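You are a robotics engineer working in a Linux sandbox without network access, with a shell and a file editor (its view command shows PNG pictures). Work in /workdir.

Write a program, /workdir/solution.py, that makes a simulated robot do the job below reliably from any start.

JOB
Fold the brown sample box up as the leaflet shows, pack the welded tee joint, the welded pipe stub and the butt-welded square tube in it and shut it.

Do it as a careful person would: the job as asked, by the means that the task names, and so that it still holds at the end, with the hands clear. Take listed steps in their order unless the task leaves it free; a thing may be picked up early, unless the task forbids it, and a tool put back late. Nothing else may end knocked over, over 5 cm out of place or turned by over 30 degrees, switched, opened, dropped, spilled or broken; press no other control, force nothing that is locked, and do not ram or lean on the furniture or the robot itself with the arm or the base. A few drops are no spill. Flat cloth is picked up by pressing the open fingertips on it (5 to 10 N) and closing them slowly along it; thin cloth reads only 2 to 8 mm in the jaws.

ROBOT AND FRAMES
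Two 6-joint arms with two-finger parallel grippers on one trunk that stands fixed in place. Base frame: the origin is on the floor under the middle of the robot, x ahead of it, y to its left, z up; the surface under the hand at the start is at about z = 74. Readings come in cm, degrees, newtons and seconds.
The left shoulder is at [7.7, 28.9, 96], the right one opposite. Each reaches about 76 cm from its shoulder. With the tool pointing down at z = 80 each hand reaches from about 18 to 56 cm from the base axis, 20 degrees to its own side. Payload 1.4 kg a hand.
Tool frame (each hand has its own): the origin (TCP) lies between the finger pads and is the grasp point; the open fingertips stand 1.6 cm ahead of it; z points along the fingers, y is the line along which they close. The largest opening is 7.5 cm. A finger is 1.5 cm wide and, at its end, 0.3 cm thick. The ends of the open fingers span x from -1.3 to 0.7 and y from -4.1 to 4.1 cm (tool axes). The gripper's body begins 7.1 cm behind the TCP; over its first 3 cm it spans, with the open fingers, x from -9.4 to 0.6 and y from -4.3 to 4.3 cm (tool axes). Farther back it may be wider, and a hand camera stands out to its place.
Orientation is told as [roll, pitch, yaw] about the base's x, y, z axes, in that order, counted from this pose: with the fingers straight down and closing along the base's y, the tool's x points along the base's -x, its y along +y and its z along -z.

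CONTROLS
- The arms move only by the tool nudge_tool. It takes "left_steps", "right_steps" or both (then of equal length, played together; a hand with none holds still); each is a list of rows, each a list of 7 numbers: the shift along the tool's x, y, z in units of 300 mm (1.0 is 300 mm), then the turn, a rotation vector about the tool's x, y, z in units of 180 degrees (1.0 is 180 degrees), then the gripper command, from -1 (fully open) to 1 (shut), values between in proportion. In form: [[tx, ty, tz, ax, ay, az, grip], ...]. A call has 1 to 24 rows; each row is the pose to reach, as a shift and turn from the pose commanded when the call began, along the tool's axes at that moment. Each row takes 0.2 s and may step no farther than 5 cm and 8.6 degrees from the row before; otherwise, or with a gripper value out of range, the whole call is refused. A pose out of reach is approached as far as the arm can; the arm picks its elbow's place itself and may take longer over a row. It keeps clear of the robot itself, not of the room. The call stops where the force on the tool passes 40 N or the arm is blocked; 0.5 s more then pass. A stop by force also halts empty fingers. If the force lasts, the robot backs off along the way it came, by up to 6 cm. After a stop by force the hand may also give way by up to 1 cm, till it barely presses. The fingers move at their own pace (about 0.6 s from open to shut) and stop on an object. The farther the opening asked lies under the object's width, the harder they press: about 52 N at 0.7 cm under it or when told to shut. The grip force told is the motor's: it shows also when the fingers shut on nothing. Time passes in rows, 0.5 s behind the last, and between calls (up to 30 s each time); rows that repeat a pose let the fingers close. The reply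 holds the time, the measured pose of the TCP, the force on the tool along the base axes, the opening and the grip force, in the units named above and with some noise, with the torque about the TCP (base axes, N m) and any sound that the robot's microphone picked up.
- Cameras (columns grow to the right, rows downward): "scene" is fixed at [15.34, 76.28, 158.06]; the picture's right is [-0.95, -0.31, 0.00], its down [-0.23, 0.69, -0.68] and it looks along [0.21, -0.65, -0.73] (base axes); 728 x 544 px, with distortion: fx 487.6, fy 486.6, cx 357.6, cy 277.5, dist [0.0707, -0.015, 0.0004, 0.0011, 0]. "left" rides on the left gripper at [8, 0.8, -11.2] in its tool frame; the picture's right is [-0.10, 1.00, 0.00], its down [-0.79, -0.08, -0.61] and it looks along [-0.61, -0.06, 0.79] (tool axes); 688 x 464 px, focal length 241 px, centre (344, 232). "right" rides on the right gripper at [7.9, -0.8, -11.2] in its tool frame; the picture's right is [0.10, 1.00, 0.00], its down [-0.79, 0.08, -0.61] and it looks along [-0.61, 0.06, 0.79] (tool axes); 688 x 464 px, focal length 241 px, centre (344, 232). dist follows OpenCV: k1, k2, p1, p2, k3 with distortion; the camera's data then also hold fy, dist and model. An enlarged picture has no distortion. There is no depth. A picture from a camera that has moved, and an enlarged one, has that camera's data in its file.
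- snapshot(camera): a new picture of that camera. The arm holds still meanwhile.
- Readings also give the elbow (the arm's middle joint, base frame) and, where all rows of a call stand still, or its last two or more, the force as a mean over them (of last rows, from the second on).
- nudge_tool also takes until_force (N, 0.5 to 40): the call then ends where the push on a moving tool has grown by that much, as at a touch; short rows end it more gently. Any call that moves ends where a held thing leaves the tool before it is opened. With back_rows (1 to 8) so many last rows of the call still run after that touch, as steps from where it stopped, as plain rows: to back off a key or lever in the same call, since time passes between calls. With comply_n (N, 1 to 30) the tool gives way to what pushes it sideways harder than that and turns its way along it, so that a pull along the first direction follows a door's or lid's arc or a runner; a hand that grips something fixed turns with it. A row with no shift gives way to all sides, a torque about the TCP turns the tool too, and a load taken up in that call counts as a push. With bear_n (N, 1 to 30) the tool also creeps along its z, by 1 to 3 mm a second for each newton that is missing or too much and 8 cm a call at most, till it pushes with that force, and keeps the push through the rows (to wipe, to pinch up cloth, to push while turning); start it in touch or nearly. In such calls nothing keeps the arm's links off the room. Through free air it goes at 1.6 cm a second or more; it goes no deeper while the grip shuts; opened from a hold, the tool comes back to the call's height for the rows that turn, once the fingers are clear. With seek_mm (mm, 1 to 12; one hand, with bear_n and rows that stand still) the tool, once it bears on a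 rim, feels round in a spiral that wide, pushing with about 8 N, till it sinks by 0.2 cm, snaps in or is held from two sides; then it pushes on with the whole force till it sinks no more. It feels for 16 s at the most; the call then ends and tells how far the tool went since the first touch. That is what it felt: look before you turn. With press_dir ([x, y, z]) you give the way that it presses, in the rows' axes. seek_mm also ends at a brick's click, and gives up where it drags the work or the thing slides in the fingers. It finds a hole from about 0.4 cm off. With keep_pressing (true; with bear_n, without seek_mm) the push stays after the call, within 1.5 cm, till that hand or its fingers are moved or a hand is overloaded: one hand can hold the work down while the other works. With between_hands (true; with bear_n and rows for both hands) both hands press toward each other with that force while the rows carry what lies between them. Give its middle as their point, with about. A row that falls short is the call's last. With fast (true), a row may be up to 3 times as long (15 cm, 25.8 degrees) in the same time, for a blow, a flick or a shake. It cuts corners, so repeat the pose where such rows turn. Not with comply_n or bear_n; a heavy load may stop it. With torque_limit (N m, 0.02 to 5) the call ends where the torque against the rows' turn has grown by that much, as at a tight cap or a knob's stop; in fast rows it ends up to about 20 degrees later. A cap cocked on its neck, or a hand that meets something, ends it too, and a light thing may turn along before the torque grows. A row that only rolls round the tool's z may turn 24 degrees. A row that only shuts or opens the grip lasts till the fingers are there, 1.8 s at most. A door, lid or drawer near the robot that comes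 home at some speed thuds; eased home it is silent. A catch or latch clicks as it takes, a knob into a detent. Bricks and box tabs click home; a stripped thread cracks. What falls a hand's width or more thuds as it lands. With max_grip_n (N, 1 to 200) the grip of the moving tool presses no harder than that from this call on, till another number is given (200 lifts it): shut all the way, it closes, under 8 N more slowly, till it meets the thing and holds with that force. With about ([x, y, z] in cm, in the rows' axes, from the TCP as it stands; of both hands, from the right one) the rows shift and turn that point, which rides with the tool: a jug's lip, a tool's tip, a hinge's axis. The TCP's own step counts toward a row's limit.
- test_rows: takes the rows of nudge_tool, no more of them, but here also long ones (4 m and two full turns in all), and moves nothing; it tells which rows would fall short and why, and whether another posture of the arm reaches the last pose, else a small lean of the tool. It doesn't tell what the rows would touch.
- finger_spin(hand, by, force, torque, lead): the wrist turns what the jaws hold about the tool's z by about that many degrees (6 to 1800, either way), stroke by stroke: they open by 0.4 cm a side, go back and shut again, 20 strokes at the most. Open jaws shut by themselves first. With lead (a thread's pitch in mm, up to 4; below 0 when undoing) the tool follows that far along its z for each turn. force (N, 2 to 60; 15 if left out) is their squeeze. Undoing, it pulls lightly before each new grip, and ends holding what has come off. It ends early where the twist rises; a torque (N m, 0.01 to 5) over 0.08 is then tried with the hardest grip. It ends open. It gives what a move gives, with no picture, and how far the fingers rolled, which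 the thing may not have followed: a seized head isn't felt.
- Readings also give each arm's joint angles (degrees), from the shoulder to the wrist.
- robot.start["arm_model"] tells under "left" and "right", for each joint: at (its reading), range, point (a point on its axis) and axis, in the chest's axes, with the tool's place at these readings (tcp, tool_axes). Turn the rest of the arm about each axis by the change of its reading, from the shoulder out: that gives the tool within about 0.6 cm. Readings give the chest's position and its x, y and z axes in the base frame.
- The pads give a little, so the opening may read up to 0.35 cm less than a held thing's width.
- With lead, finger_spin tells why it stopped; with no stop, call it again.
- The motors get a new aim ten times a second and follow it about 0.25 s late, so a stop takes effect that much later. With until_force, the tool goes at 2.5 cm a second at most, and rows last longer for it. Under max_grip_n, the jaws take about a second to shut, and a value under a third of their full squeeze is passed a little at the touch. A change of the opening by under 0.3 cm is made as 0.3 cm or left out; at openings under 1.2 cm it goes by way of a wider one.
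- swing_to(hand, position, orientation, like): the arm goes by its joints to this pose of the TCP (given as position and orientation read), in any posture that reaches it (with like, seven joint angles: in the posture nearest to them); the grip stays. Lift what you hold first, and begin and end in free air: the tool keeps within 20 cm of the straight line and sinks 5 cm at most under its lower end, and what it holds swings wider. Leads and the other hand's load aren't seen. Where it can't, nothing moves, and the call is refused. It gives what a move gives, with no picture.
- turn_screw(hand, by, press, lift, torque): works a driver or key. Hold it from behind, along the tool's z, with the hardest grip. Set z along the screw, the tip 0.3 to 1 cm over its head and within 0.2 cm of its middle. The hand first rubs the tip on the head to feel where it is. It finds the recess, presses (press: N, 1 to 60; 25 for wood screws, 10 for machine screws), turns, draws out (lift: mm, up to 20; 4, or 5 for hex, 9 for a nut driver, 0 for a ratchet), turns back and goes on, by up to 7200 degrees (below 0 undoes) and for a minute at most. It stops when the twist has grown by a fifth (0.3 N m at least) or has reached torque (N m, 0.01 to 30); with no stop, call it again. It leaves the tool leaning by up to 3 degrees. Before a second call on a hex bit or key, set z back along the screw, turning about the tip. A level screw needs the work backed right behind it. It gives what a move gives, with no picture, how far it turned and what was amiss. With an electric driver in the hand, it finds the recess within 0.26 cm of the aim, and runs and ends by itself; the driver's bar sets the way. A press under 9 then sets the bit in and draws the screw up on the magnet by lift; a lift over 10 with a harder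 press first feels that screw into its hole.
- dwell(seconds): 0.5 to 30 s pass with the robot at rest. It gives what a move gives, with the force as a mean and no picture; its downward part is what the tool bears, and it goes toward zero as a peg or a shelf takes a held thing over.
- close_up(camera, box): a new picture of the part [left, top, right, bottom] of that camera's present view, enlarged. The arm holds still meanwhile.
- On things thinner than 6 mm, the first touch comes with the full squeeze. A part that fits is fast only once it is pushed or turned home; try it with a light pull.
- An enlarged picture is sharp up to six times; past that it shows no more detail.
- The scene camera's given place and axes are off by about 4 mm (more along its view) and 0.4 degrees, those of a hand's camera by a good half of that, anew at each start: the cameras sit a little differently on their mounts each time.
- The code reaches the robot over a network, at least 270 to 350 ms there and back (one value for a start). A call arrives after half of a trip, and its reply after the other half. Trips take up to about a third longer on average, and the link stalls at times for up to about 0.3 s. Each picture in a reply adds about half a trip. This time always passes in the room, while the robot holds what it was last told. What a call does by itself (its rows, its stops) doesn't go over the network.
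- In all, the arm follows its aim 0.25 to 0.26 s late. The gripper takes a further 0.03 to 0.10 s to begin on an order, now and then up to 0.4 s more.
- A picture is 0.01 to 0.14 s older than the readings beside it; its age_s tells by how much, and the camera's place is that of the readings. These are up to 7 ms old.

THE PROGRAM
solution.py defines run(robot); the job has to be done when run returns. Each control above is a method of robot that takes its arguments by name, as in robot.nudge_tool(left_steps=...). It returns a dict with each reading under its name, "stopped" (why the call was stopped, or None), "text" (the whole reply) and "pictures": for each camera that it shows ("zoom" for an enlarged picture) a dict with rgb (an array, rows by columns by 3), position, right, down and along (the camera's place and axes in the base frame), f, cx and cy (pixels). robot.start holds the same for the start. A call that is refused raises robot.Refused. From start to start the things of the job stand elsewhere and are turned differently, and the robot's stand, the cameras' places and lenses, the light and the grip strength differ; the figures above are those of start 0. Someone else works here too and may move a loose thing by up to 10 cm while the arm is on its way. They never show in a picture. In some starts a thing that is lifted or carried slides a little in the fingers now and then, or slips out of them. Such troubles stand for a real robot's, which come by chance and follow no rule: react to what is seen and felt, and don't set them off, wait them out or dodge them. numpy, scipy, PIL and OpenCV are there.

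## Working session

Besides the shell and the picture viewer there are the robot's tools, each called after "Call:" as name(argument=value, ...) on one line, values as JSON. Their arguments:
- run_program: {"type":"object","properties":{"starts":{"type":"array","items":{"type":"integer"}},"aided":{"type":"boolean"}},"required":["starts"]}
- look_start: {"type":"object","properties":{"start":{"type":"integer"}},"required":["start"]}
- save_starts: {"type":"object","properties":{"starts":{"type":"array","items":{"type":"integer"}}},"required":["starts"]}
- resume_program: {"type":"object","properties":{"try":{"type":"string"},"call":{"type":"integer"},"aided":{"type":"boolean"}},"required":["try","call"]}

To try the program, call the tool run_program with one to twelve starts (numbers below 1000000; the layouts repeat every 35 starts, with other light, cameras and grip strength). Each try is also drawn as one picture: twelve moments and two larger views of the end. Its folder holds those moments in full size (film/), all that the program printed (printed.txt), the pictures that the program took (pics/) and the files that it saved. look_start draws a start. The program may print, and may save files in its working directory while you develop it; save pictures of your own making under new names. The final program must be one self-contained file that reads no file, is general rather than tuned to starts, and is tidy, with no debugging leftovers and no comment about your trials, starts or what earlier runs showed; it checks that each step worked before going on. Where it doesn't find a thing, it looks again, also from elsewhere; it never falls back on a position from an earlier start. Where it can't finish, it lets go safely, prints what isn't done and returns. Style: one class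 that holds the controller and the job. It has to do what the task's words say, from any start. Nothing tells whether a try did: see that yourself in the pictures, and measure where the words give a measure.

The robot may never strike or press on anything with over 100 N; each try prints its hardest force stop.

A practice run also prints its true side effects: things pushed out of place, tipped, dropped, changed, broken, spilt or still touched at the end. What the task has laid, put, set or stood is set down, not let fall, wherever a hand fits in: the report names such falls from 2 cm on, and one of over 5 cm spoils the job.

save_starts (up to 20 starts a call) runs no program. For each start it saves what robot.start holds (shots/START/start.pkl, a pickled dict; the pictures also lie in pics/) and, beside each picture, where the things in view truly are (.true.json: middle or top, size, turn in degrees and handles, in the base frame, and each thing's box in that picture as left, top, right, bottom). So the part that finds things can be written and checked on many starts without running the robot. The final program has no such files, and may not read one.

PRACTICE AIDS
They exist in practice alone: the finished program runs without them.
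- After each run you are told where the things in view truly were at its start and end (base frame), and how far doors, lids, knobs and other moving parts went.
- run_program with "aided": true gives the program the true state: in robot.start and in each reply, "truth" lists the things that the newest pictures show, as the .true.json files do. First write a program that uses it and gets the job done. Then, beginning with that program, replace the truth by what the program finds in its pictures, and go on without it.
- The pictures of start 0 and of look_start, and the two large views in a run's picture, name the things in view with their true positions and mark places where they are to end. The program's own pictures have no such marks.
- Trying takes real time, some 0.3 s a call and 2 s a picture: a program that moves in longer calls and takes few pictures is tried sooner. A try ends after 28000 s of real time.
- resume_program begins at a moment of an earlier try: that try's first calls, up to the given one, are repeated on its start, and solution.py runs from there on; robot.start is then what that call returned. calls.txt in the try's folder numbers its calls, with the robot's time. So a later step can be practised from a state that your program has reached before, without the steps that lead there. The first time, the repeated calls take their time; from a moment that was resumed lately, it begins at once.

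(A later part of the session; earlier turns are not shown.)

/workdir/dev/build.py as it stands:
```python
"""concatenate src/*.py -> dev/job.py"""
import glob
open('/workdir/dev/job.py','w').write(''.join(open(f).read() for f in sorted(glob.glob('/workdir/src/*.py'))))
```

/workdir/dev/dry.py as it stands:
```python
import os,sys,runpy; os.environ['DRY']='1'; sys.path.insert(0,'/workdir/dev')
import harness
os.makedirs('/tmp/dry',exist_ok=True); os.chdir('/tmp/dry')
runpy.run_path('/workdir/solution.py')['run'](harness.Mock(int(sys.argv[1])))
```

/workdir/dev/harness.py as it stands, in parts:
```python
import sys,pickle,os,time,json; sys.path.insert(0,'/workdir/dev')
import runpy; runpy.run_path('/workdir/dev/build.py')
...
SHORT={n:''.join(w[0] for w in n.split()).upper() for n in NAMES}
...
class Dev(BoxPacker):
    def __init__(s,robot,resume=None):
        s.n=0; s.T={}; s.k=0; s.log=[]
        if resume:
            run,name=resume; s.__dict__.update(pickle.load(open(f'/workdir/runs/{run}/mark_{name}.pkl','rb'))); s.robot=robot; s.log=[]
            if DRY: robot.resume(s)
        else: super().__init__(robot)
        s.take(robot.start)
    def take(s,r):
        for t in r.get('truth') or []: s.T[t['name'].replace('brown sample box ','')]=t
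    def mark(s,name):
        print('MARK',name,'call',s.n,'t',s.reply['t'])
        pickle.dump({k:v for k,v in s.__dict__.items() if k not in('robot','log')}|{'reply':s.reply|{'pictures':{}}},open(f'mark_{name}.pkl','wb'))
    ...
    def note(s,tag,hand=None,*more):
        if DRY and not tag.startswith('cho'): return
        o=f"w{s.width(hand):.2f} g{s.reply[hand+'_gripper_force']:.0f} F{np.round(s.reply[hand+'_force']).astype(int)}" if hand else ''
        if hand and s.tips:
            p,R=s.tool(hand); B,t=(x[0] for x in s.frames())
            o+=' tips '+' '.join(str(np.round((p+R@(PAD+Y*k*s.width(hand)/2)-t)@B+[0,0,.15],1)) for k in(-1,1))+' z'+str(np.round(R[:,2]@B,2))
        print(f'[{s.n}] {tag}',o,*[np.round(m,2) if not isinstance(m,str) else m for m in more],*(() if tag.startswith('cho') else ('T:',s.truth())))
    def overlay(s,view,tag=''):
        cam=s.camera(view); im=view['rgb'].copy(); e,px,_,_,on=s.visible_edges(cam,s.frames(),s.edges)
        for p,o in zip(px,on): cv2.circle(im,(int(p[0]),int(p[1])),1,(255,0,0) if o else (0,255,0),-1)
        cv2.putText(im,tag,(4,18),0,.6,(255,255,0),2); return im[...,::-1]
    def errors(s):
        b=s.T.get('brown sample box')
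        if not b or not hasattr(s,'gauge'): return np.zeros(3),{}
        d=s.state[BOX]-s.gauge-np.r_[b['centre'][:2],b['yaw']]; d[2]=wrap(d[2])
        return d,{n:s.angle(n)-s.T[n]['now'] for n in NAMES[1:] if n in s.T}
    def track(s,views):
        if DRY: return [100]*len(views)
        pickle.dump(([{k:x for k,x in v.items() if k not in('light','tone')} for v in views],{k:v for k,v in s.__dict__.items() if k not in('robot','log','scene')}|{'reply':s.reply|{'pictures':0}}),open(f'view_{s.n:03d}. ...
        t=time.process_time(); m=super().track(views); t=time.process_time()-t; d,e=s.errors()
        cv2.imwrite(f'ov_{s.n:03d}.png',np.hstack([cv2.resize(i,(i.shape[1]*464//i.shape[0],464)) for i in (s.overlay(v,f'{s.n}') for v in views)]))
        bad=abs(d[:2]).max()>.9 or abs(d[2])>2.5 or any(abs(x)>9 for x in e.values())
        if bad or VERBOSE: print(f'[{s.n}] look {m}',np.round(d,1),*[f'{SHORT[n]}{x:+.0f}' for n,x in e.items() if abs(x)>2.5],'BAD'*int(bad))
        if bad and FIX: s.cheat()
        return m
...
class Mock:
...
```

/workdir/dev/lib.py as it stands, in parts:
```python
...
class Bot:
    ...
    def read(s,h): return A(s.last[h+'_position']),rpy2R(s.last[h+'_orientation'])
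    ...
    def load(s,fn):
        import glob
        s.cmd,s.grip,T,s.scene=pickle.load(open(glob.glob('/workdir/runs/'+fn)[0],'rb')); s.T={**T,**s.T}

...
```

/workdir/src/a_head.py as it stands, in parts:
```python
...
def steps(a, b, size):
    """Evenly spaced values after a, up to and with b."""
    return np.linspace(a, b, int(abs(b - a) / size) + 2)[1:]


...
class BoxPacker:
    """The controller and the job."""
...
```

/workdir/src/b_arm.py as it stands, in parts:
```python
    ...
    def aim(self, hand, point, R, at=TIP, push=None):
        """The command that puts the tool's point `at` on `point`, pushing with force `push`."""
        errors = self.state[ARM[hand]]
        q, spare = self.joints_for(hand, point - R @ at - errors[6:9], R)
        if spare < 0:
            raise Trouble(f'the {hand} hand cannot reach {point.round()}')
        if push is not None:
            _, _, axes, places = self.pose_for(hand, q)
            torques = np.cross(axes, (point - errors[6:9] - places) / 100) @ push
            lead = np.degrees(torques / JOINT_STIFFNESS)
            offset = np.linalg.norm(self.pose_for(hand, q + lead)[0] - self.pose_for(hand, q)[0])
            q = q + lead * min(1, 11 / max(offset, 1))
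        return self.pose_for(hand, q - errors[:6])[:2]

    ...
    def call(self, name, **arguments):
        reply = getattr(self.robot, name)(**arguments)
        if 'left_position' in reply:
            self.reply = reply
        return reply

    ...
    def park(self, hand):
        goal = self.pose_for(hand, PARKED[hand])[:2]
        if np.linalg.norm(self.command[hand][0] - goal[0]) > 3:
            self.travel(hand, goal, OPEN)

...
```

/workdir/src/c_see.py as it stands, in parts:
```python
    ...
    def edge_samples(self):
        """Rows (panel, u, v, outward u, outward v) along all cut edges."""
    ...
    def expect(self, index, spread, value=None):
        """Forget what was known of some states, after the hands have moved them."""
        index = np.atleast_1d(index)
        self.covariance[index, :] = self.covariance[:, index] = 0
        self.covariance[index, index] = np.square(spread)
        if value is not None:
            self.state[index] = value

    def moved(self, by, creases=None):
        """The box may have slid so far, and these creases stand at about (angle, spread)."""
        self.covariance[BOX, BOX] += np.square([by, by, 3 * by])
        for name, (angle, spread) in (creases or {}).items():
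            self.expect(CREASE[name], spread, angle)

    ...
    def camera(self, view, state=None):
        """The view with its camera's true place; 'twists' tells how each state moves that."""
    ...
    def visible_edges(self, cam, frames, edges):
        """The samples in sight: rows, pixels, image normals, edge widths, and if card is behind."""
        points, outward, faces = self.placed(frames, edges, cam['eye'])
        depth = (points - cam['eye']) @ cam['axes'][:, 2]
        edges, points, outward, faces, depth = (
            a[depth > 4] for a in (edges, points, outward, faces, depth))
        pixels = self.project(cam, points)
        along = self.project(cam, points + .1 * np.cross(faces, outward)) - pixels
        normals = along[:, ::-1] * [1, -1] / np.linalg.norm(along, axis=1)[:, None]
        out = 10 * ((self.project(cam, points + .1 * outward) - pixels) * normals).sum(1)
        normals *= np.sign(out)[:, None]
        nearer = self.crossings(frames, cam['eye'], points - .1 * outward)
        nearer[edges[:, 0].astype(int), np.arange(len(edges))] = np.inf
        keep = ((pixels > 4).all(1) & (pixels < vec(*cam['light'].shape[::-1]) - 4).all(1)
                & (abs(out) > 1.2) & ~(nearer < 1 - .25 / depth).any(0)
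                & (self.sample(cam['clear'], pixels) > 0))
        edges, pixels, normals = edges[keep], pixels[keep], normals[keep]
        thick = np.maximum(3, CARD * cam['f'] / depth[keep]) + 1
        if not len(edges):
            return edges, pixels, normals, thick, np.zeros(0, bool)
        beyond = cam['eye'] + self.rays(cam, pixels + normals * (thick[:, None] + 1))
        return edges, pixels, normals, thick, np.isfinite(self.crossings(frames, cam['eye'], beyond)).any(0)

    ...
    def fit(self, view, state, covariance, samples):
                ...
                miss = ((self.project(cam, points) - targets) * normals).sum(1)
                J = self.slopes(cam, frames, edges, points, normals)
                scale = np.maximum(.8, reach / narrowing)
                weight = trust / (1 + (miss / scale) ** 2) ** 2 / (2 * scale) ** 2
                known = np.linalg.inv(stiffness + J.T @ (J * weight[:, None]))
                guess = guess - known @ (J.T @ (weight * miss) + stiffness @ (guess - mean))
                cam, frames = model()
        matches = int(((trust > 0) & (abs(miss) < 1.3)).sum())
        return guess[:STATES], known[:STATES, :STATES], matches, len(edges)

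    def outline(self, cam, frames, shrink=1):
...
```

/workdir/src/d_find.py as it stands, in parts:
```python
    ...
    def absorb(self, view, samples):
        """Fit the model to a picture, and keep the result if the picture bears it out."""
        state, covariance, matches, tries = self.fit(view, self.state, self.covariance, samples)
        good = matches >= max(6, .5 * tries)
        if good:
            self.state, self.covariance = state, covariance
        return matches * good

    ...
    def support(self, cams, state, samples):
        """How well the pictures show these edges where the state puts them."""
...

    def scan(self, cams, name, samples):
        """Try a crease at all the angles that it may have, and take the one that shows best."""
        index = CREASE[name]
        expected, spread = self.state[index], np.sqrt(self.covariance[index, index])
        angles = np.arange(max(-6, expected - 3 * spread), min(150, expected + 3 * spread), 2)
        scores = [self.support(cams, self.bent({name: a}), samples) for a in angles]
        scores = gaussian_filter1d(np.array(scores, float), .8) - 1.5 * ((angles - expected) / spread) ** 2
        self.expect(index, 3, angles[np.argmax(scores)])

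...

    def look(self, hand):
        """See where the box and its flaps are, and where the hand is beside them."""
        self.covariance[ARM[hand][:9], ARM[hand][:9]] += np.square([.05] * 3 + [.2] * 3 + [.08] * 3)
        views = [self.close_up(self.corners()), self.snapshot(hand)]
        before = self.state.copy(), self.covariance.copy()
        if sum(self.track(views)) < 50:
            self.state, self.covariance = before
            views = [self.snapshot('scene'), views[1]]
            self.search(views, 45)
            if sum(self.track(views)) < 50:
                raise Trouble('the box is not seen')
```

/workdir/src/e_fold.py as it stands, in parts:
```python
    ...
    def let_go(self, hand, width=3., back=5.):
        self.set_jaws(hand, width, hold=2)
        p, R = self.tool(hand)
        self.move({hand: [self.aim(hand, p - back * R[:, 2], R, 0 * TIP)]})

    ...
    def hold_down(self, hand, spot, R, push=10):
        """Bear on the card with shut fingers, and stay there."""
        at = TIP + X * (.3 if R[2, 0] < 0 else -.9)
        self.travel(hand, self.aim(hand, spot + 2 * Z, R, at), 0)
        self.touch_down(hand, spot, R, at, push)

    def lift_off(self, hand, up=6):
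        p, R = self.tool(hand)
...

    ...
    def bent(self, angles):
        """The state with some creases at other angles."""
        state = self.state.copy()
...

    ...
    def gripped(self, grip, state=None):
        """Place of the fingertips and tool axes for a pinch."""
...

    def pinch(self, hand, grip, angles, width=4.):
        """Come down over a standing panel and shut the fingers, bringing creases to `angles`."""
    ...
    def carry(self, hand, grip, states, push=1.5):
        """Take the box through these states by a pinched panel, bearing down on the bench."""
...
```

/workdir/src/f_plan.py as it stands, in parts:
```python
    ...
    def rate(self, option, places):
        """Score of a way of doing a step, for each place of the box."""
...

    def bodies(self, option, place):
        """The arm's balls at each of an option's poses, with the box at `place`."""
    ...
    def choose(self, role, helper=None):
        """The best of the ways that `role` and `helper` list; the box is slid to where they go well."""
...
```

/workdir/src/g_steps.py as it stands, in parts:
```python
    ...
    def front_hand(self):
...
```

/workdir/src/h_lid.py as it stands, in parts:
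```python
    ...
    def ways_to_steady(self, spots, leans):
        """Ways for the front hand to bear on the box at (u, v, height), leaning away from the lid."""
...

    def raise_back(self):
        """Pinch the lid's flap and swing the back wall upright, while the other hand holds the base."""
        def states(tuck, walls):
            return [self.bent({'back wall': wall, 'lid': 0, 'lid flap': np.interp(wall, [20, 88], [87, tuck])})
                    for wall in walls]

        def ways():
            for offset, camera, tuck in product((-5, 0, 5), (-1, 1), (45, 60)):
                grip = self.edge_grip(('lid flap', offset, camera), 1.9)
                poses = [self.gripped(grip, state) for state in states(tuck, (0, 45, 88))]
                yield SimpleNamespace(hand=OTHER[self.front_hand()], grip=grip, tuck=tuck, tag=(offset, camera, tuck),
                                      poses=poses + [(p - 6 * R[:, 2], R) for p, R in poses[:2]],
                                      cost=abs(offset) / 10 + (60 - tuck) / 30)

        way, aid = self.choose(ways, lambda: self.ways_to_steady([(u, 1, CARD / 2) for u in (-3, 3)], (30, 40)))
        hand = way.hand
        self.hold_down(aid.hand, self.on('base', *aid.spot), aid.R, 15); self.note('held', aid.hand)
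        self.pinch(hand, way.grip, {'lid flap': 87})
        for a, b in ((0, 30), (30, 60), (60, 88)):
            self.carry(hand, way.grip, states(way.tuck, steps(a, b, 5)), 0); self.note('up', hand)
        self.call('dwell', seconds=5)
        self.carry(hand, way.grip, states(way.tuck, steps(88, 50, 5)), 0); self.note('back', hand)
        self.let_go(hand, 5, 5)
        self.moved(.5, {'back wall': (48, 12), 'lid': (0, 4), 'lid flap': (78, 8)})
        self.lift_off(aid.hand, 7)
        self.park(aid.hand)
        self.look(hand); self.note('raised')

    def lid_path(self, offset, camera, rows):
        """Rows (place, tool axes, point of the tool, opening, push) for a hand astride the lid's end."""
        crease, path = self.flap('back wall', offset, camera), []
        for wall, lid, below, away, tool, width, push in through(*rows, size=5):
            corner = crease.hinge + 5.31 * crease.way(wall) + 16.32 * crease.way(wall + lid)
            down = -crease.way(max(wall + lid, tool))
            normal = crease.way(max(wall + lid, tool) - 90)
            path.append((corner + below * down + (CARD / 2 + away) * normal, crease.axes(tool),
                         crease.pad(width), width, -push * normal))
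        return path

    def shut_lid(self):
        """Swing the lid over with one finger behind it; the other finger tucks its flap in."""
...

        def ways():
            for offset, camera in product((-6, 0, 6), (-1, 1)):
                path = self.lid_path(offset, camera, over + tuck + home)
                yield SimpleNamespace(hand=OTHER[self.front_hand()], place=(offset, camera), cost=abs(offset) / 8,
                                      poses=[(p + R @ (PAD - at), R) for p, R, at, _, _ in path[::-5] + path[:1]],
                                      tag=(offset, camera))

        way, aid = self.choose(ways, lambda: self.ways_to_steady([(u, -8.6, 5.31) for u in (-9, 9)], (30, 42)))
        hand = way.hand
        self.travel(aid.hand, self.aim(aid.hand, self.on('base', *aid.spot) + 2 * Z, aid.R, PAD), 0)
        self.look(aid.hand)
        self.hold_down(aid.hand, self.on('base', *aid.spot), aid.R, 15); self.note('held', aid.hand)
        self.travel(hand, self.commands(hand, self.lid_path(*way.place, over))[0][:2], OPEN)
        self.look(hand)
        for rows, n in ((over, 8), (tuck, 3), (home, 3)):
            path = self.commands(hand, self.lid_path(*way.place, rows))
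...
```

View /tmp/a.png

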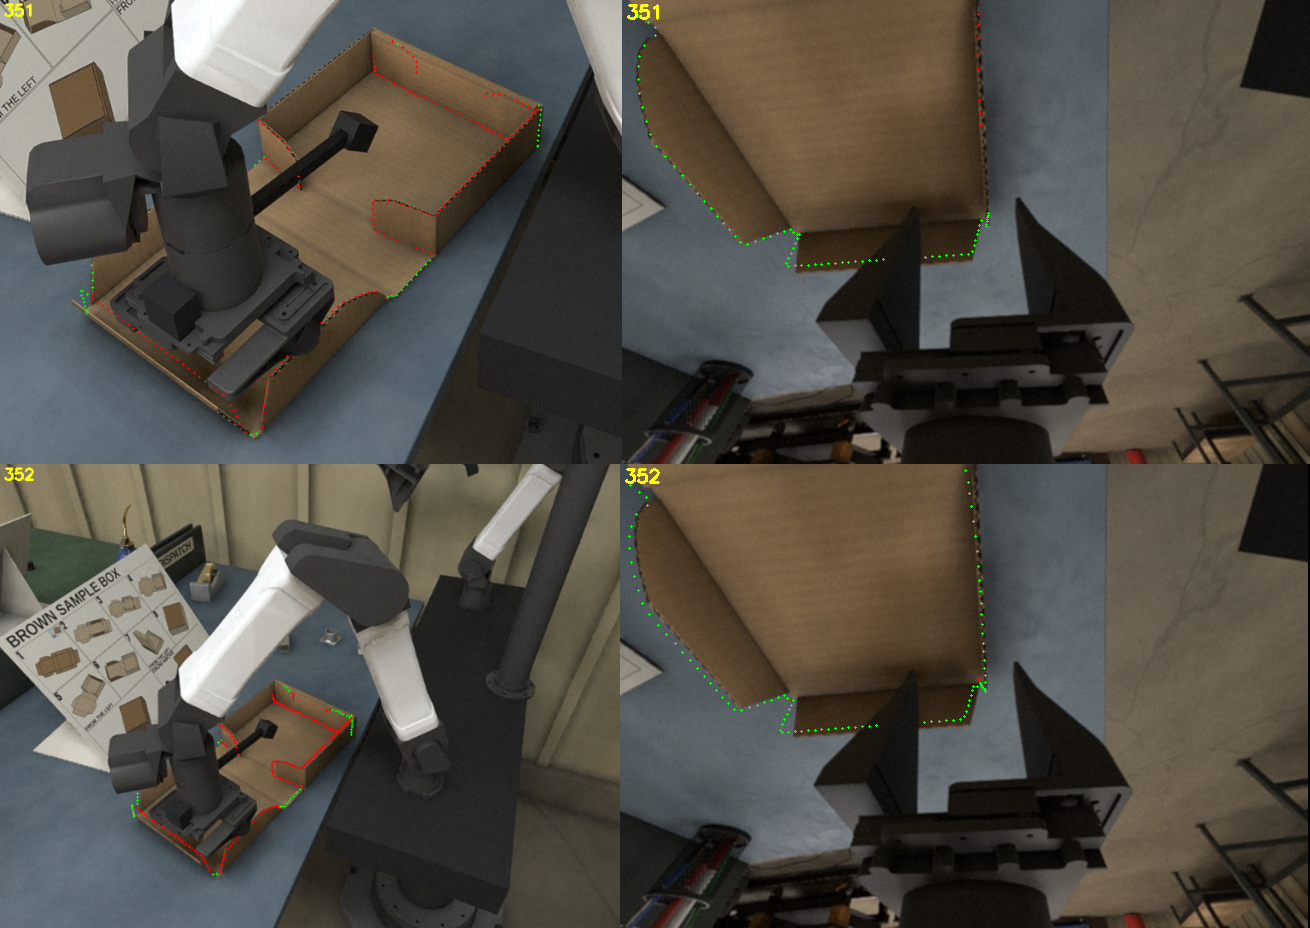

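```bash
cd /workdir && python3 - <<'E'
s=open('src/c_see.py').read()
s=s.replace("~(nearer < 1 - .25 / depth).any(0)","~(nearer < 1 - .1 / depth).any(0)")
s=s.replace("matches, len(edges)\n","matches, np.where(on_card, .4, 1).sum()\n")
open('src/c_see.py','w').write(s)
s=open('src/d_find.py').read()
a=s.index("    def scan(self"); z=s.index("    def look(self")
s=s[:a]+'''    def scan(self, cams, name, samples, spread):
        """Try a crease at all the angles that it may have. Returns the best, and how well it shows."""
        expected = self.angle(name)
        angles = np.arange(max(-6, expected - 3 * spread), min(150, expected + 3 * spread), 2)
        scores = [self.support(cams, self.bent({name: a}), samples) for a in angles]
        scores = gaussian_filter1d(np.array(scores, float), .8) - 1.5 * ((angles - expected) / spread) ** 2
        return angles[np.argmax(scores)], scores.max()

    def track(self, views):
        """Bring the model up to date: first the box's place, then each crease that has moved."""
        spreads = np.sqrt(np.diag(self.covariance)[BOX[-1] + 1:])
        doubtful, panels = spreads > 3.5, self.edges[:, 0].astype(int)

        def loose():
            return (self.carried_by & doubtful).any(1)[panels]

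        renewed = loose()
        matches = [self.absorb(view, self.edges[~renewed]) for view in views]
        cams = [self.camera(view) for view in views]
        for i, name in enumerate(CREASE):
            was_moved, doubtful[i] = doubtful[i], False
            own = self.carried_by[panels, i] & ~loose()
            if was_moved or (self.angle(name) > 10 and self.support(cams, self.state, self.edges[own]) < 0):
                angle, shown = self.scan(cams, name, self.edges[own], spreads[i] if was_moved else 12)
                if was_moved or shown > 3:
                    self.expect(CREASE[name], 3, angle)
                    renewed |= own
        for view in views:
            self.absorb(view, self.edges[renewed])
        return matches

'''+s[z:]
open('src/d_find.py','w').write(s)
E
cat > dev/replay.py <<'E'
"""replay saved looks: python3 dev/replay.py RUN [N...]"""
import sys,glob; sys.path.insert(0,'/workdir/dev')
from harness import *
run=sys.argv[1]; fs=sorted(glob.glob(f'/workdir/runs/{run}*/view_*.pkl'))
if sys.argv[2:]: fs=[f for f in fs if int(f[-7:-4]) in map(int,sys.argv[2:])]
ims=[]
for f in fs:
    V,d=pickle.load(open(f,'rb')); b=Dev.__new__(Dev); b.__dict__.update(d); b.edges=b.edge_samples()
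    V=[b.view(v['name'],v) for v in V]; t=time.process_time(); m=BoxPacker.track(b,V); t=time.process_time()-t; e,a=b.errors()
    print(f[-7:-4],m,f'{t:.1f}s',np.round(e,1),*[f'{SHORT[n]}{x:+.0f}' for n,x in a.items() if abs(x)>2.5])
    ims.append(np.hstack([cv2.resize(i,(i.shape[1]*464//i.shape[0],464)) for i in (b.overlay(v,f[-7:-4]) for v in V)]))
w=max(x.shape[1] for x in ims[-3:]); cv2.imwrite('/tmp/a.png',np.vstack([np.pad(x,((0,0),(0,w-x.shape[1]),(0,0))) for x in ims[-3:]]))
E
python3 dev/replay.py 075; python3 dev/replay.py 074; python3 dev/replay.py 050
```

```text
342 [np.int64(103), np.int64(59)] 0.2s [-0.4  0.  -0. ] LF+4
351 [np.int64(81), np.int64(0)] 0.6s [-0.4  0.1 -0.2] LF+5 LLW+4
352 [np.int64(80), np.int64(0)] 0.6s [-0.3  0.2 -0.3] LF+8 LLW+4
258 [np.int64(139), np.int64(95)] 0.2s [-0.4 -0.   0.1]
267 [np.int64(121), np.int64(59)] 0.4s [-0.4  0.  -0.1] LLW-4
279 [np.int64(144), np.int64(71)] 0.6s [-0.3  0.  -0.3]
283 [np.int64(202), np.int64(47)] 0.4s [-0.3  0.  -0.3]
290 [np.int64(195), np.int64(37)] 0.5s [-0.4 -0.  -0.3]
294 [np.int64(204), np.int64(79)] 0.4s [-0.4 -0.  -0.3]
303 [np.int64(190), np.int64(45)] 0.5s [-0.4  0.   0.1]
315 [np.int64(185), np.int64(68)] 0.6s [-0.4  0.  -0.2]
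318 [np.int64(192), np.int64(120)] 0.2s [-0.4  0.  -0.2]
327 [np.int64(154), np.int64(70)] 0.4s [-0.4  0.1 -0.2]
339 [np.int64(147), np.int64(117)] 0.7s [-0.4  0.  -0. ] LF+5
046 [np.int64(271), np.int64(124)] 0.4s [ 0.  -0.  -0.6]
053 [np.int64(260), np.int64(115)] 0.2s [ 0.  -0.  -0.2]
056 [np.int64(260), np.int64(130)] 0.4s [ 0.1 -0.  -0.1]
065 [np.int64(196), np.int64(71)] 0.5s [ 0.1 -0.  -0.4]
077 [np.int64(191), np.int64(95)] 0.6s [ 0.1 -0.   0.1] RS-3
081 [np.int64(171), np.int64(102)] 0.2s [ 0.1 -0.   0.1]
090 [np.int64(180), np.int64(228)] 0.6s [ 0.1 -0.  -0.2]
093 [np.int64(292), np.int64(101)] 0.4s [ 0.1 -0.  -0.2]
102 [np.int64(282), np.int64(183)] 0.8s [ 0.1 -0.  -0.2]
105 [np.int64(305), np.int64(74)] 0.4s [ 0.1 -0.  -0.2]
114 [np.int64(244), np.int64(129)] 0.6s [ 0.2 -0.1 -0.1]
117 [np.int64(281), np.int64(112)] 0.4s [ 0.2 -0.1 -0. ]
124 [np.int64(271), np.int64(116)] 0.5s [ 0.2 -0.  -0. ]
128 [np.int64(310), np.int64(193)] 0.6s [ 0.2 -0.  -0. ]
137 [np.int64(282), np.int64(96)] 0.9s [ 0.1 -0.1 -0.1]
140 [np.int64(303), np.int64(106)] 0.4s [ 0.1 -0.1 -0.1]
150 [np.int64(251), np.int64(62)] 0.7s [ 0.1 -0.1 -0. ]
159 [np.int64(254), np.int64(64)] 0.6s [ 0.2 -0.1  0.2]
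168 [np.int64(246), np.int64(65)] 0.7s [ 0.2 -0.1 -0.2]
180 [np.int64(247), np.int64(91)] 0.9s [ 0.1 -0.1 -0.1]
183 [np.int64(254), np.int64(109)] 0.5s [ 0.1 -0.1 -0.1]
190 [np.int64(270), np.int64(95)] 0.6s [ 0.1 -0.1 -0.4]
194 [np.int64(245), np.int64(125)] 0.4s [ 0.2 -0.  -0.4]
205 [np.int64(200), np.int64(58)] 0.7s [ 0.2 -0.   0.3] WT+4 IW-6
```

```bash
cd /workdir && python3 - <<'E'
s=open('dev/harness.py').read()
s=s.replace("""            run,name=resume; s.__dict__.update(pickle.load(open(f'/workdir/runs/{run}/mark_{name}.pkl','rb'))); s.robot=robot; s.log=[]
""","""            run,name=resume
            if isinstance(name,int):
                V,d=pickle.load(open(f'/workdir/runs/{run}/view_{name:03d}.pkl','rb')); s.__dict__.update(d); s.reply=s.reply|{'pictures':{}}
                s.scene={**pickle.load(open(f"/workdir/shots/{int(run.split('start')[1])%35}/start.pkl",'rb'))['pictures']['scene'],'name':'scene'} if 'scene' not in d else d['scene']
                BoxPacker.track(s,[s.view(v['name'],v) for v in V])
            else: s.__dict__.update(pickle.load(open(f'/workdir/runs/{run}/mark_{name}.pkl','rb')))
            s.robot=robot; s.log=[]
""")
s=s.replace("if k not in('robot','log','scene')}|{'reply':s.reply|{'pictures':0}}","if k not in('robot','log','scene')}|{'scene':s.scene|{'rgb':np.zeros(s.scene['rgb'].shape[:2]+(0,))},'reply':s.reply|{'pictures':0}}")
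s=s.replace("print(f'[{s.n}] look {m}'","print(f'[{s.n}] look {list(map(int,m))}'")
open('dev/harness.py','w').write(s)
E
cat > solution.py <<'E'
import sys; sys.path.insert(0,'/workdir/dev')
from harness import *
def run(robot):
    b=Dev(robot,('075_start27',351)); b.show=('BW','L','LF','LLW','RLW','LBE','RBE','LS','RS')
    b.raise_back(); b.mark('back')
    b.shut_lid()
E
timeout 300 python3 dev/dry.py 27 2>&1 | tail
```

```text
[351] choose  4.71 [ 30.  25. -21.]
[362] choose  8.72 [ 30.  25. -21.]
[362] chose  left (0, -1, 60) ((3, 1, 0.15), -1, 0, 40) 8.72
MARK back call 385 t 756.9
[385] choose  -0.72 [ 33.  25. -21.]
[396] choose  2.73 [ 33.  25. -21.]
[396] chose  left (0, -1) ((9, -8.6, 5.31), -1, -25, 42) 2.73
```

Call:
resume_program(try="075_start27", call=351, aided=true)

```text
start 27: the program ran to its end; ended at 951 s after 83 calls; force stops 0; side effects: none; picture: runs/076_start27/film.png
truly, at the start (base frame, cm): brown sample box middle [42.6, 14.8, 74.1], turned 8.0 degrees; welded tee joint middle [27.0, -19.1, 75.3], turned 24.0 degrees; brown sample box inside top [42.5, 15.0, 74.3], turned 8.0 degrees; welded pipe stub middle [38.2, -19.8, 75.3], turned 172.0 degrees; butt-welded square tube middle [48.7, -13.4, 75.2], turned 116.0 degrees; brown sample box inner wall middle [44.8, -2.3, 74.1], turned to -0.0 degrees (shut 90.0, open 0.0); brown sample box left front ear middle [31.4, 2.0, 74.1], turned to -0.0 degrees (shut 90.0, open 0.0); brown sample box wall top middle [44.4, 0.7, 74.1], turned to -0.0 degrees (shut 90.0, open 0.0); brown sample box left side middle [29.9, 13.2, 74.1], turned to 0.0 degrees (shut 90.0, open 0.0); brown sample box front wall middle [44.1, 3.6, 74.1], turned to -0.0 degrees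 (shut 90.0, open 0.0); brown sample box left back ear middle [28.4, 24.3, 74.1], turned to 0.0 degrees (shut 90.0, open 0.0); brown sample box back wall middle [41.1, 26.1, 74.1], turned to -0.0 degrees (shut 90.0, open 0.0); brown sample box right front ear middle [56.7, 5.4, 74.1], turned to -0.0 degrees (shut 90.0, open 0.0); brown sample box left lid wing middle [27.9, 35.6, 74.1], turned to 0.0 degrees (shut 90.0, open 0.0); brown sample box right side middle [55.3, 16.5, 74.1], turned to 0.0 degrees (shut 90.0, open 0.0); brown sample box lid middle [39.6, 36.8, 74.1], turned to 0.0 degrees (shut 90.0, open 0.0)
truly, at the end (base frame, cm): brown sample box middle [31.5, 20.1, 74.1], turned -15.0 degrees; welded tee joint middle [27.0, -19.1, 75.3], turned 24.0 degrees; brown sample box inside top [31.6, 20.2, 74.3], turned -15.0 degrees; welded pipe stub middle [38.2, -19.8, 75.3], turned 172.0 degrees; butt-welded square tube middle [48.7, -13.4, 75.2], turned 116.0 degrees; brown sample box right front ear middle [36.3, 10.1, 76.8], turned to 89.6 degrees (shut 90.0, open 0.0); brown sample box wall top middle [29.3, 12.0, 79.5], turned to 87.6 degrees (shut 90.0, open 0.0); brown sample box front wall middle [29.2, 11.7, 76.8], turned to 89.5 degrees (shut 90.0, open 0.0); brown sample box inner wall middle [29.4, 12.4, 76.9], turned to 91.6 degrees (shut 90.0, open 0.0); brown sample box right side middle [41.3, 17.4, 76.8], turned to 89.1 degrees (shut 90.0, open 0.0); brown sample box left side middle [21.7, 22.7, 76.8], turned to 89.1 degrees (shut 90.0, open 0.0); brown sample box right back ear middle [40.9, 26.6, 76.8], turned to 80.2 degrees (shut 90.0, open 0.0); brown sample box left back ear middle [26.8, 30.4, 76.8], turned to 81.1 degrees (shut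 90.0, open 0.0); brown sample box back wall middle [34.5, 31.0, 74.4], turned to 4.7 degrees (shut 90.0, open 0.0); brown sample box lid middle [36.8, 39.3, 80.1], turned to 37.4 degrees (shut 90.0, open 0.0); brown sample box left lid wing middle [27.2, 40.8, 81.8], turned to 91.9 degrees (shut 90.0, open 0.0)
truly, parts that move: brown sample box inner wall turns from 90 (shut) to 0 (open) degrees: -0 at the start, -0 to 91.6 on the way, 91.6 at the end; brown sample box left front ear turns from 90 (shut) to 0 (open) degrees: -0 at the start, -0 to -0 on the way, -0 at the end; brown sample box wall top turns from 90 (shut) to 0 (open) degrees: -0 at the start, -0 to 87.8 on the way, 87.6 at the end; brown sample box left side turns from 90 (shut) to 0 (open) degrees: 0 at the start, 0 to 89.1 on the way, 89.1 at the end; brown sample box front wall turns from 90 (shut) to 0 (open) degrees: -0 at the start, -0 to 89.5 on the way, 89.5 at the end; brown sample box left back ear turns from 90 (shut) to 0 (open) degrees: 0 at the start, 0 to 85.1 on the way, 81.1 at the end; brown sample box back wall turns from 90 (shut) to 0 (open) degrees: -0 at the start, -0.1 to 20.1 on the way, 4.7 at the end; brown sample box right front ear turns from 90 (shut) to 0 (open) degrees: -0 at the start, -0 to 89.6 on the way, 89.6 at the end
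BW=18 L=49 LF=60 LS=89 LBE=80 LLW=92 RS=89 RBE=79 RLW=83 |31.0,24.4,-21 tilt 3 z74.6
[376] up w0.21 g52 F[-1  3 -2] T: BW=20 L=76 LF=42 LS=89 LBE=80 LLW=92 RS=89 RBE=80 RLW=83 |31.1,24.7,-20 tilt 9 z75.5
[378] back w0.21 g52 F[-4 -1 -2] T: BW=10 L=45 LF=66 LS=89 LBE=80 LLW=92 RS=89 RBE=80 RLW=83 |31.0,24.4,-21 tilt 4 z74.8
[385] look [96, 37] [-0.3 -0.   0.1] BW+14 L-24 LF+17 LLW+4 BAD
[385] raised  T: BW=4 L=34 LF=66 LS=89 LBE=80 LLW=92 RS=89 RBE=80 RLW=83 |31.0,24.4,-21
MARK back call 385 t 846.1
[385] choose  -0.64 [ 33.  25. -21.]
[390] pinched w0.21 g52 F[-1  0  0] T: BW=4 L=34 LF=66 LS=89 LBE=80 LLW=92 RS=89 RBE=80 RLW=83 |31.2,24.2,-20
[395] choose  2.73 [ 33.19  24.67 -20.97]
[395] chose  left (0, -1) ((9, -8.6, 5.31), -1, -25, 42) 2.73
[404] held w0.00 g39 F[-1  0  9] T: BW=4 L=34 LF=66 LS=89 LBE=80 LLW=92 RS=89 RBE=80 RLW=83 |33.9,24.2,-21
[408] shut w7.50 g0 F[ 3  1 -1] T: BW=4 L=34 LF=66 LS=89 LBE=80 LLW=92 RS=89 RBE=80 RLW=83 |33.9,24.2,-21
[409] shut w7.50 g0 F[4 2 0] T: BW=9 L=46 LF=66 LS=89 LBE=80 LLW=92 RS=89 RBE=80 RLW=83 |33.7,23.5,-21
[410] shut w7.50 g0 F[ 2  0 -1] T: BW=9 L=54 LF=69 LS=89 LBE=80 LLW=92 RS=89 RBE=80 RLW=83 |32.5,20.5,-21
[411] shut w7.50 g0 F[1 1 1] T: BW=11 L=74 LF=74 LS=89 LBE=80 LLW=92 RS=89 RBE=80 RLW=83 |32.5,20.5,-21
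[412] shut w7.50 g0 F[-4  3 -1] T: BW=14 L=90 LF=77 LS=89 LBE=85 LLW=92 RS=89 RBE=80 RLW=83 |32.5,20.5,-21
[413] shut w7.50 g0 F[1 0 0] T: BW=5 L=39 LF=80 LS=89 LBE=81 LLW=92 RS=89 RBE=80 RLW=83 |32.5,20.5,-21
[415] shut w7.50 g0 F[-3  2  0] T: BW=5 L=39 LF=80 LS=89 LBE=81 LLW=92 RS=89 RBE=80 RLW=83 |32.5,20.5,-21
[417] shut w7.50 g0 F[-1  1  2] T: BW=5 L=39 LF=80 LS=89 LBE=81 LLW=92 RS=89 RBE=80 RLW=83 |32.5,20.5,-21
[419] shut w4.50 g0 F[-3  2  0] T: BW=5 L=39 LF=80 LS=89 LBE=81 LLW=92 RS=89 RBE=80 RLW=83 |32.5,20.5,-21
[421] shut w4.50 g0 F[ 1 -1  0] T: BW=5 L=39 LF=80 LS=89 LBE=81 LLW=92 RS=89 RBE=80 RLW=83 |32.5,20.5,-21
[423] shut w4.50 g0 F[0 1 1] T: BW=5 L=39 LF=80 LS=89 LBE=81 LLW=92 RS=89 RBE=80 RLW=83 |32.5,20.5,-21
[425] shut w6.80 g0 F[ 0  0 -1] T: BW=5 L=39 LF=80 LS=89 LBE=81 LLW=92 RS=89 RBE=80 RLW=83 |32.5,20.5,-21
[427] shut w7.09 g0 F[1 0 0] T: BW=5 L=38 LF=79 LS=89 LBE=81 LLW=92 RS=89 RBE=80 RLW=83 |32.2,20.4,-19
[429] shut w7.49 g0 F[2 0 0] T: BW=5 L=37 LF=79 LS=89 LBE=81 LLW=92 RS=89 RBE=80 RLW=83 |31.5,20.0,-15
[431] off  T: BW=5 L=37 LF=79 LS=89 LBE=81 LLW=92 RS=89 RBE=80 RLW=83 |31.5,20.1,-15
[434] end  T: BW=5 L=37 LF=79 LS=89 LBE=81 LLW=92 RS=89 RBE=80 RLW=83 |31.5,20.1,-15
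```

```bash
cd /workdir && head -14 runs/076_start27/printed.txt; sed -n 362,385p runs/076_start27/calls.txt | tr '\n' ';'
```

```text
[351] choose  4.71 [ 30.  25. -21.]
[357] pinched w0.21 g52 F[0 0 0] T: LF=70 LS=89 LBE=80 LLW=92 RS=90 RBE=78 RLW=83 |33.3,18.5,-14 tilt 1 z74.3
[362] choose  8.64 [ 30.39  24.63 -20.91]
[362] chose  left (0, -1, 60) ((3, 1, 0.15), 1, 0, 40) 8.64
STOPPED 368 stopped in row 11 (right hand): the arm was blocked; the commanded pos
[368] held w0.00 g38 F[1 2 0] T: LF=70 LS=89 LBE=80 LLW=92 RS=89 RBE=78 RLW=83 |30.8,23.8,-20
[373] pinched w0.21 g52 F[1 1 1] T: LF=86 LS=89 LBE=80 LLW=92 RS=89 RBE=78 RLW=83 |30.8,24.0,-21
[374] up w0.21 g52 F[ 1  2 -2] T: BW=16 L=15 LF=80 LS=89 LBE=80 LLW=92 RS=89 RBE=78 RLW=83 |30.8,24.1,-21 tilt 1 z74.3
[375] up w0.21 g52 F[4 0 0] T: BW=18 L=49 LF=60 LS=89 LBE=80 LLW=92 RS=89 RBE=79 RLW=83 |31.0,24.4,-21 tilt 3 z74.6
[376] up w0.21 g52 F[-1  3 -2] T: BW=20 L=76 LF=42 LS=89 LBE=80 LLW=92 RS=89 RBE=80 RLW=83 |31.1,24.7,-20 tilt 9 z75.5
[378] back w0.21 g52 F[-4 -1 -2] T: BW=10 L=45 LF=66 LS=89 LBE=80 LLW=92 RS=89 RBE=80 RLW=83 |31.0,24.4,-21 tilt 4 z74.8
[385] look [96, 37] [-0.3 -0.   0.1] BW+14 L-24 LF+17 LLW+4 BAD
[385] raised  T: BW=4 L=34 LF=66 LS=89 LBE=80 LLW=92 RS=89 RBE=80 RLW=83 |31.0,24.4,-21
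MARK back call 385 t 846.1
362 783.8 s snapshot;363 790.4 s nudge_tool;364 792.2 s nudge_tool;365 797.9 s nudge_tool;366 800.5 s nudge_tool;367 802.5 s nudge_tool;368 806.2 s nudge_tool;369 809.9 s nudge_tool;370 810.3 s close_up;371 811.0 s snapshot;372 813.7 s nudge_tool;373 816.5 s nudge_tool;374 819.0 s nudge_tool;375 821.5 s nudge_tool;376 823.8 s nudge_tool;377 829.6 s dwell;378 832.4 s nudge_tool;379 834.2 s nudge_tool;380 835.6 s nudge_tool;381 837.4 s nudge_tool;382 843.1 s nudge_tool;383 846.1 s nudge_tool;384 846.6 s close_up;385 847.2 s snapshot;
```

View /workdir/runs/076_start27/film.png

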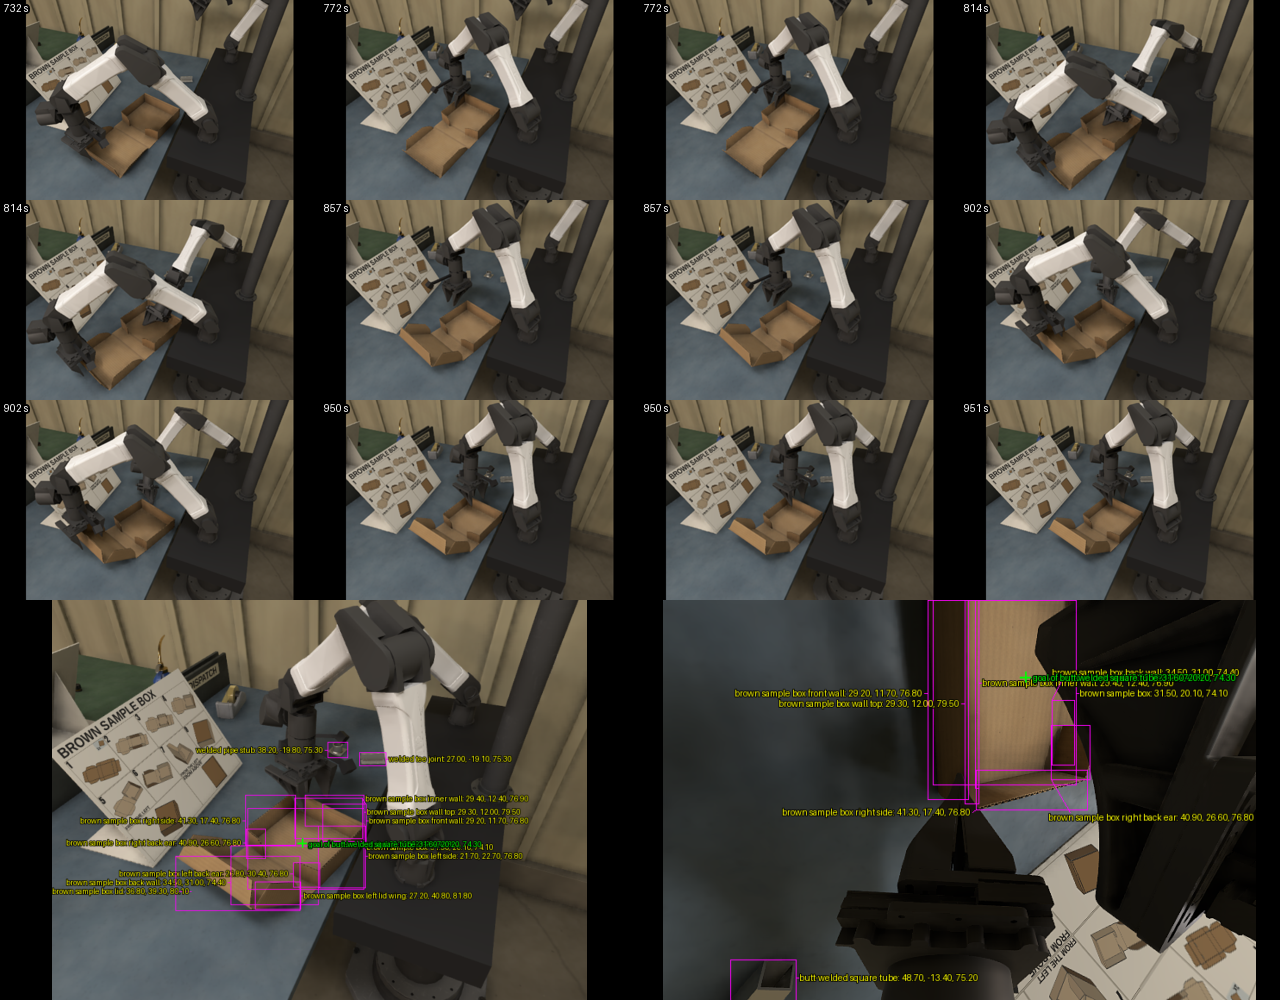

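```bash
cd /workdir && python3 - <<'E'
s=open('src/b_arm.py').read()
s=s.replace("min(1, 11 / max(offset, 1))","min(1, 9.2 / max(offset, 1))")
open('src/b_arm.py','w').write(s)
s=open('src/h_lid.py').read()
a=s.index("    def raise_back"); z=s.index("    def lid_path")
s=s[:a]+'''    def raise_back(self):
        """Pinch a wing and swing the back wall upright, while the other hand holds the base."""
        def states(wing, walls):
            return [self.bent({'back wall': wall, 'lid': 0, wing: 88}) for wall in walls]

        def ways():
            for (wing, su), (camera, lean) in product((('left lid wing', -1), ('right lid wing', 1)),
                                                      ((1, 25), (1, 40), (-1, -20))):
                grip = self.grip(wing, (su * 12.3, 21), (su, 0), -su * camera, lean)
                poses = [self.gripped(grip, state) for state in states(wing, (0, 45, 85))]
                yield SimpleNamespace(hand=OTHER[self.front_hand()], wing=wing, grip=grip, tag=(wing, camera, lean),
                                      poses=poses + [(p - 6 * R[:, 2], R) for p, R in poses[:2]], cost=0)

        way, aid = self.choose(ways, lambda: self.ways_to_steady([(u, 4, CARD / 2) for u in (-4, 4)], (15, 28)))
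        hand = way.hand
        self.hold_down(aid.hand, self.on('base', *aid.spot), aid.R, 18); self.note('held', aid.hand)
        self.pinch(hand, way.grip, {way.wing: 88})
        for a, b in ((0, 20), (20, 40), (40, 60), (60, 85)):
            self.carry(hand, way.grip, states(way.wing, steps(a, b, 5)), 0); self.note('up', hand)
        self.call('dwell', seconds=5)
        self.carry(hand, way.grip, states(way.wing, steps(85, 48, 5)), 0); self.note('back', hand)
        self.let_go(hand, 5, 5)
        self.moved(.5, {'back wall': (45, 15), 'lid': (3, 8)})
        self.lift_off(aid.hand, 7)
        self.park(aid.hand)
        self.look(hand); self.note('raised')

'''+s[z:]
s=s.replace("aid.R, 15); self.note","aid.R, 20); self.note").replace("(30, 42)))","(25, 38)))")
open('src/h_lid.py','w').write(s)
E
timeout 300 python3 dev/dry.py 27 2>&1 | tail
```

```text
[351] choose  4.11 [ 33.  19. -28.]
[362] choose  7.73 [ 33.  19. -28.]
[362] chose  left ('left lid wing', -1, -20) ((4, 4, 0.15), 1, -25, 28) 7.73
WARN call 383 gap 6.2 joint -0 plat 14.3
MARK back call 386 t 756.9
[386] choose  0.25 [ 33.  19. -28.]
[386] chose  left (0, -1) ((9, -8.6, 5.31), -1, -25, 38) 0.25
WARN call 415 gap 0.4 joint 33 plat 2.1
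```

```bash
cd /workdir && cat > /tmp/t.py <<'E'
import os,sys; os.environ['DRY']='1'; sys.path.insert(0,'/workdir/dev')
from harness import *
b=Dev(Mock(27),('075_start27',351))
wall,lid=45,0
over = [(wall, lid, 2.5, 0, 90, OPEN, 0),(90, lid, 3.5, 0, 90, OPEN, 1.5), (90, 30, 3.8, 0, 95, OPEN, 2), (90, 66, 4, 0, 115, OPEN, 1.5),(90, 77, 4, 0, 120, 4.6, 1.5),(90, 90, 3.5, 0, 95, OPEN, 8)]
for place in [(33,19,-21),(37,19,-21),(40,15,-21),(37,12,-7),(40,12,7),(40,5,0),(37,20,0),(42,18,0),(38,8,20)]:
  b.state[BOX]=place; out=[]
  for off,cam in product((-6,0,6),(-1,1)):
    P=b.lid_path(off,cam,over); w=SimpleNamespace(hand='left',poses=[(p+R@(PAD-at),R) for p,R,at,_,_ in P[::-4]],cost=0)
    r=b.rate(w,b.state[BOX][None])[0]
    if r<3: continue
    W=b.bodies(w,b.state[BOX])
    for a in b.ways_to_steady([(u,-8.6,5.31) for u in(-9,9)],(25,38)):
        a.cost=0; ra=b.rate(a,b.state[BOX][None])[0]
        if ra<3: continue
        H=b.bodies(a,b.state[BOX])[0]
        D=np.array([np.linalg.norm(x[:,None,:3]-H[None,:,:3],axis=2)-x[:,None,3]-H[None,:,3] for x in W]); i=np.unravel_index(D.argmin(),D.shape)
        out.append((round(D.min(),1),off*cam,cam,a.tag,round(r),round(ra),tuple(map(int,i))))
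  out.sort(key=lambda o:-o[0]); print(place); [print('   ',float(o[0]),*o[1:]) for o in out[:3]]
print(len(H))
E
python3 /tmp/t.py
```

```text
(33, 19, -21)
    1.2 0 -1 ((9, -8.6, 5.31), -1, -25, 38) 9 9 (1, 52, 51)
    -1.6 0 -1 ((9, -8.6, 5.31), -1, 0, 38) 9 9 (2, 52, 53)
    -1.7 0 -1 ((9, -8.6, 5.31), -1, -25, 25) 9 9 (1, 44, 51)
(37, 19, -21)
    1.3 0 -1 ((9, -8.6, 5.31), -1, -25, 38) 8 9 (0, 12, 28)
    0.4 -6 -1 ((9, -8.6, 5.31), -1, 0, 38) 7 9 (2, 34, 51)
    0.1 -6 -1 ((9, -8.6, 5.31), -1, -25, 38) 7 9 (1, 52, 51)
(40, 15, -21)
    1.2 0 -1 ((9, -8.6, 5.31), -1, -25, 38) 4 8 (2, 52, 55)
    0.4 -6 -1 ((9, -8.6, 5.31), -1, 0, 38) 9 9 (2, 34, 51)
    -0.1 -6 -1 ((9, -8.6, 5.31), -1, -25, 38) 9 8 (1, 52, 51)
(37, 12, -7)
    0.3 -6 -1 ((9, -8.6, 5.31), -1, 0, 38) 8 9 (1, 52, 51)
    -1.7 -6 -1 ((9, -8.6, 5.31), -1, 0, 25) 8 9 (1, 43, 51)
    -1.7 -6 -1 ((9, -8.6, 5.31), -1, 25, 38) 8 9 (2, 52, 54)
(40, 12, 7)
(40, 5, 0)
(37, 20, 0)
    -1.4 0 -1 ((-9, -8.6, 5.31), -1, 0, 38) 8 7 (1, 16, 29)
    -1.5 -6 -1 ((9, -8.6, 5.31), -1, 25, 38) 9 9 (2, 52, 54)
    -2.0 0 -1 ((-9, -8.6, 5.31), -1, 0, 25) 8 7 (2, 40, 46)
(42, 18, 0)
    -1.8 -6 -1 ((9, -8.6, 5.31), -1, 25, 38) 7 9 (2, 52, 54)
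    -1.9 -6 -1 ((-9, -8.6, 5.31), -1, 25, 38) 7 8 (1, 40, 30)
    -2.0 -6 -1 ((-9, -8.6, 5.31), -1, 25, 25) 7 8 (2, 41, 36)
(38, 8, 20)
63
```

```bash
cd /workdir && python3 - <<'E'
s=open('src/h_lid.py').read()
a=s.index("                (90, lid, 3.5, 0, 90, OPEN, 1.5)"); z=s.index("        def ways():\n            for offset, camera in product((-6")
s=s[:a]+'''                (90, lid, 3.5, 0, 90, OPEN, 1.5), (90, 30, 3.7, 0, 90, OPEN, 2.5), (90, 55, 4.2, 0, 90, OPEN, 1.5),
                (90, 68, 5.2, 0, 95, OPEN, 1.5)]
        tuck = [over[-1], (90, 69, 5.2, 0, 104, 5.5, 1.5), (90, 77, 5.2, 0, 112, 5.5, 1.5)]
        home = [tuck[-1], (90, 80, 5.2, 0, 108, 7, 2), (90, 90, 4.5, 0, 95, OPEN, 8)]

'''+s[z:]
s=s.replace("product((-6, 0, 6), (-1, 1))","product((-6, -3, 0, 3, 6), (-1, 1))").replace("cost=abs(offset) / 8","cost=abs(offset) / 12")
open('src/h_lid.py','w').write(s)
E
timeout 300 python3 dev/dry.py 27 2>&1 | tail
```

```text
[351] choose  4.11 [ 33.  19. -28.]
[362] choose  7.73 [ 33.  19. -28.]
[362] chose  left ('left lid wing', -1, -20) ((4, 4, 0.15), 1, -25, 28) 7.73
WARN call 383 gap 6.2 joint -0 plat 14.3
MARK back call 386 t 756.9
[386] choose  3.14 [ 33.  19. -28.]
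[386] chose  left (3, -1) ((9, -8.6, 5.31), -1, -25, 38) 3.55
WARN call 413 gap 2.3 joint 38 plat 1.0
WARN call 415 gap 2.4 joint 39 plat 0.8
WARN call 417 gap 3.3 joint 42 plat 1.0
```

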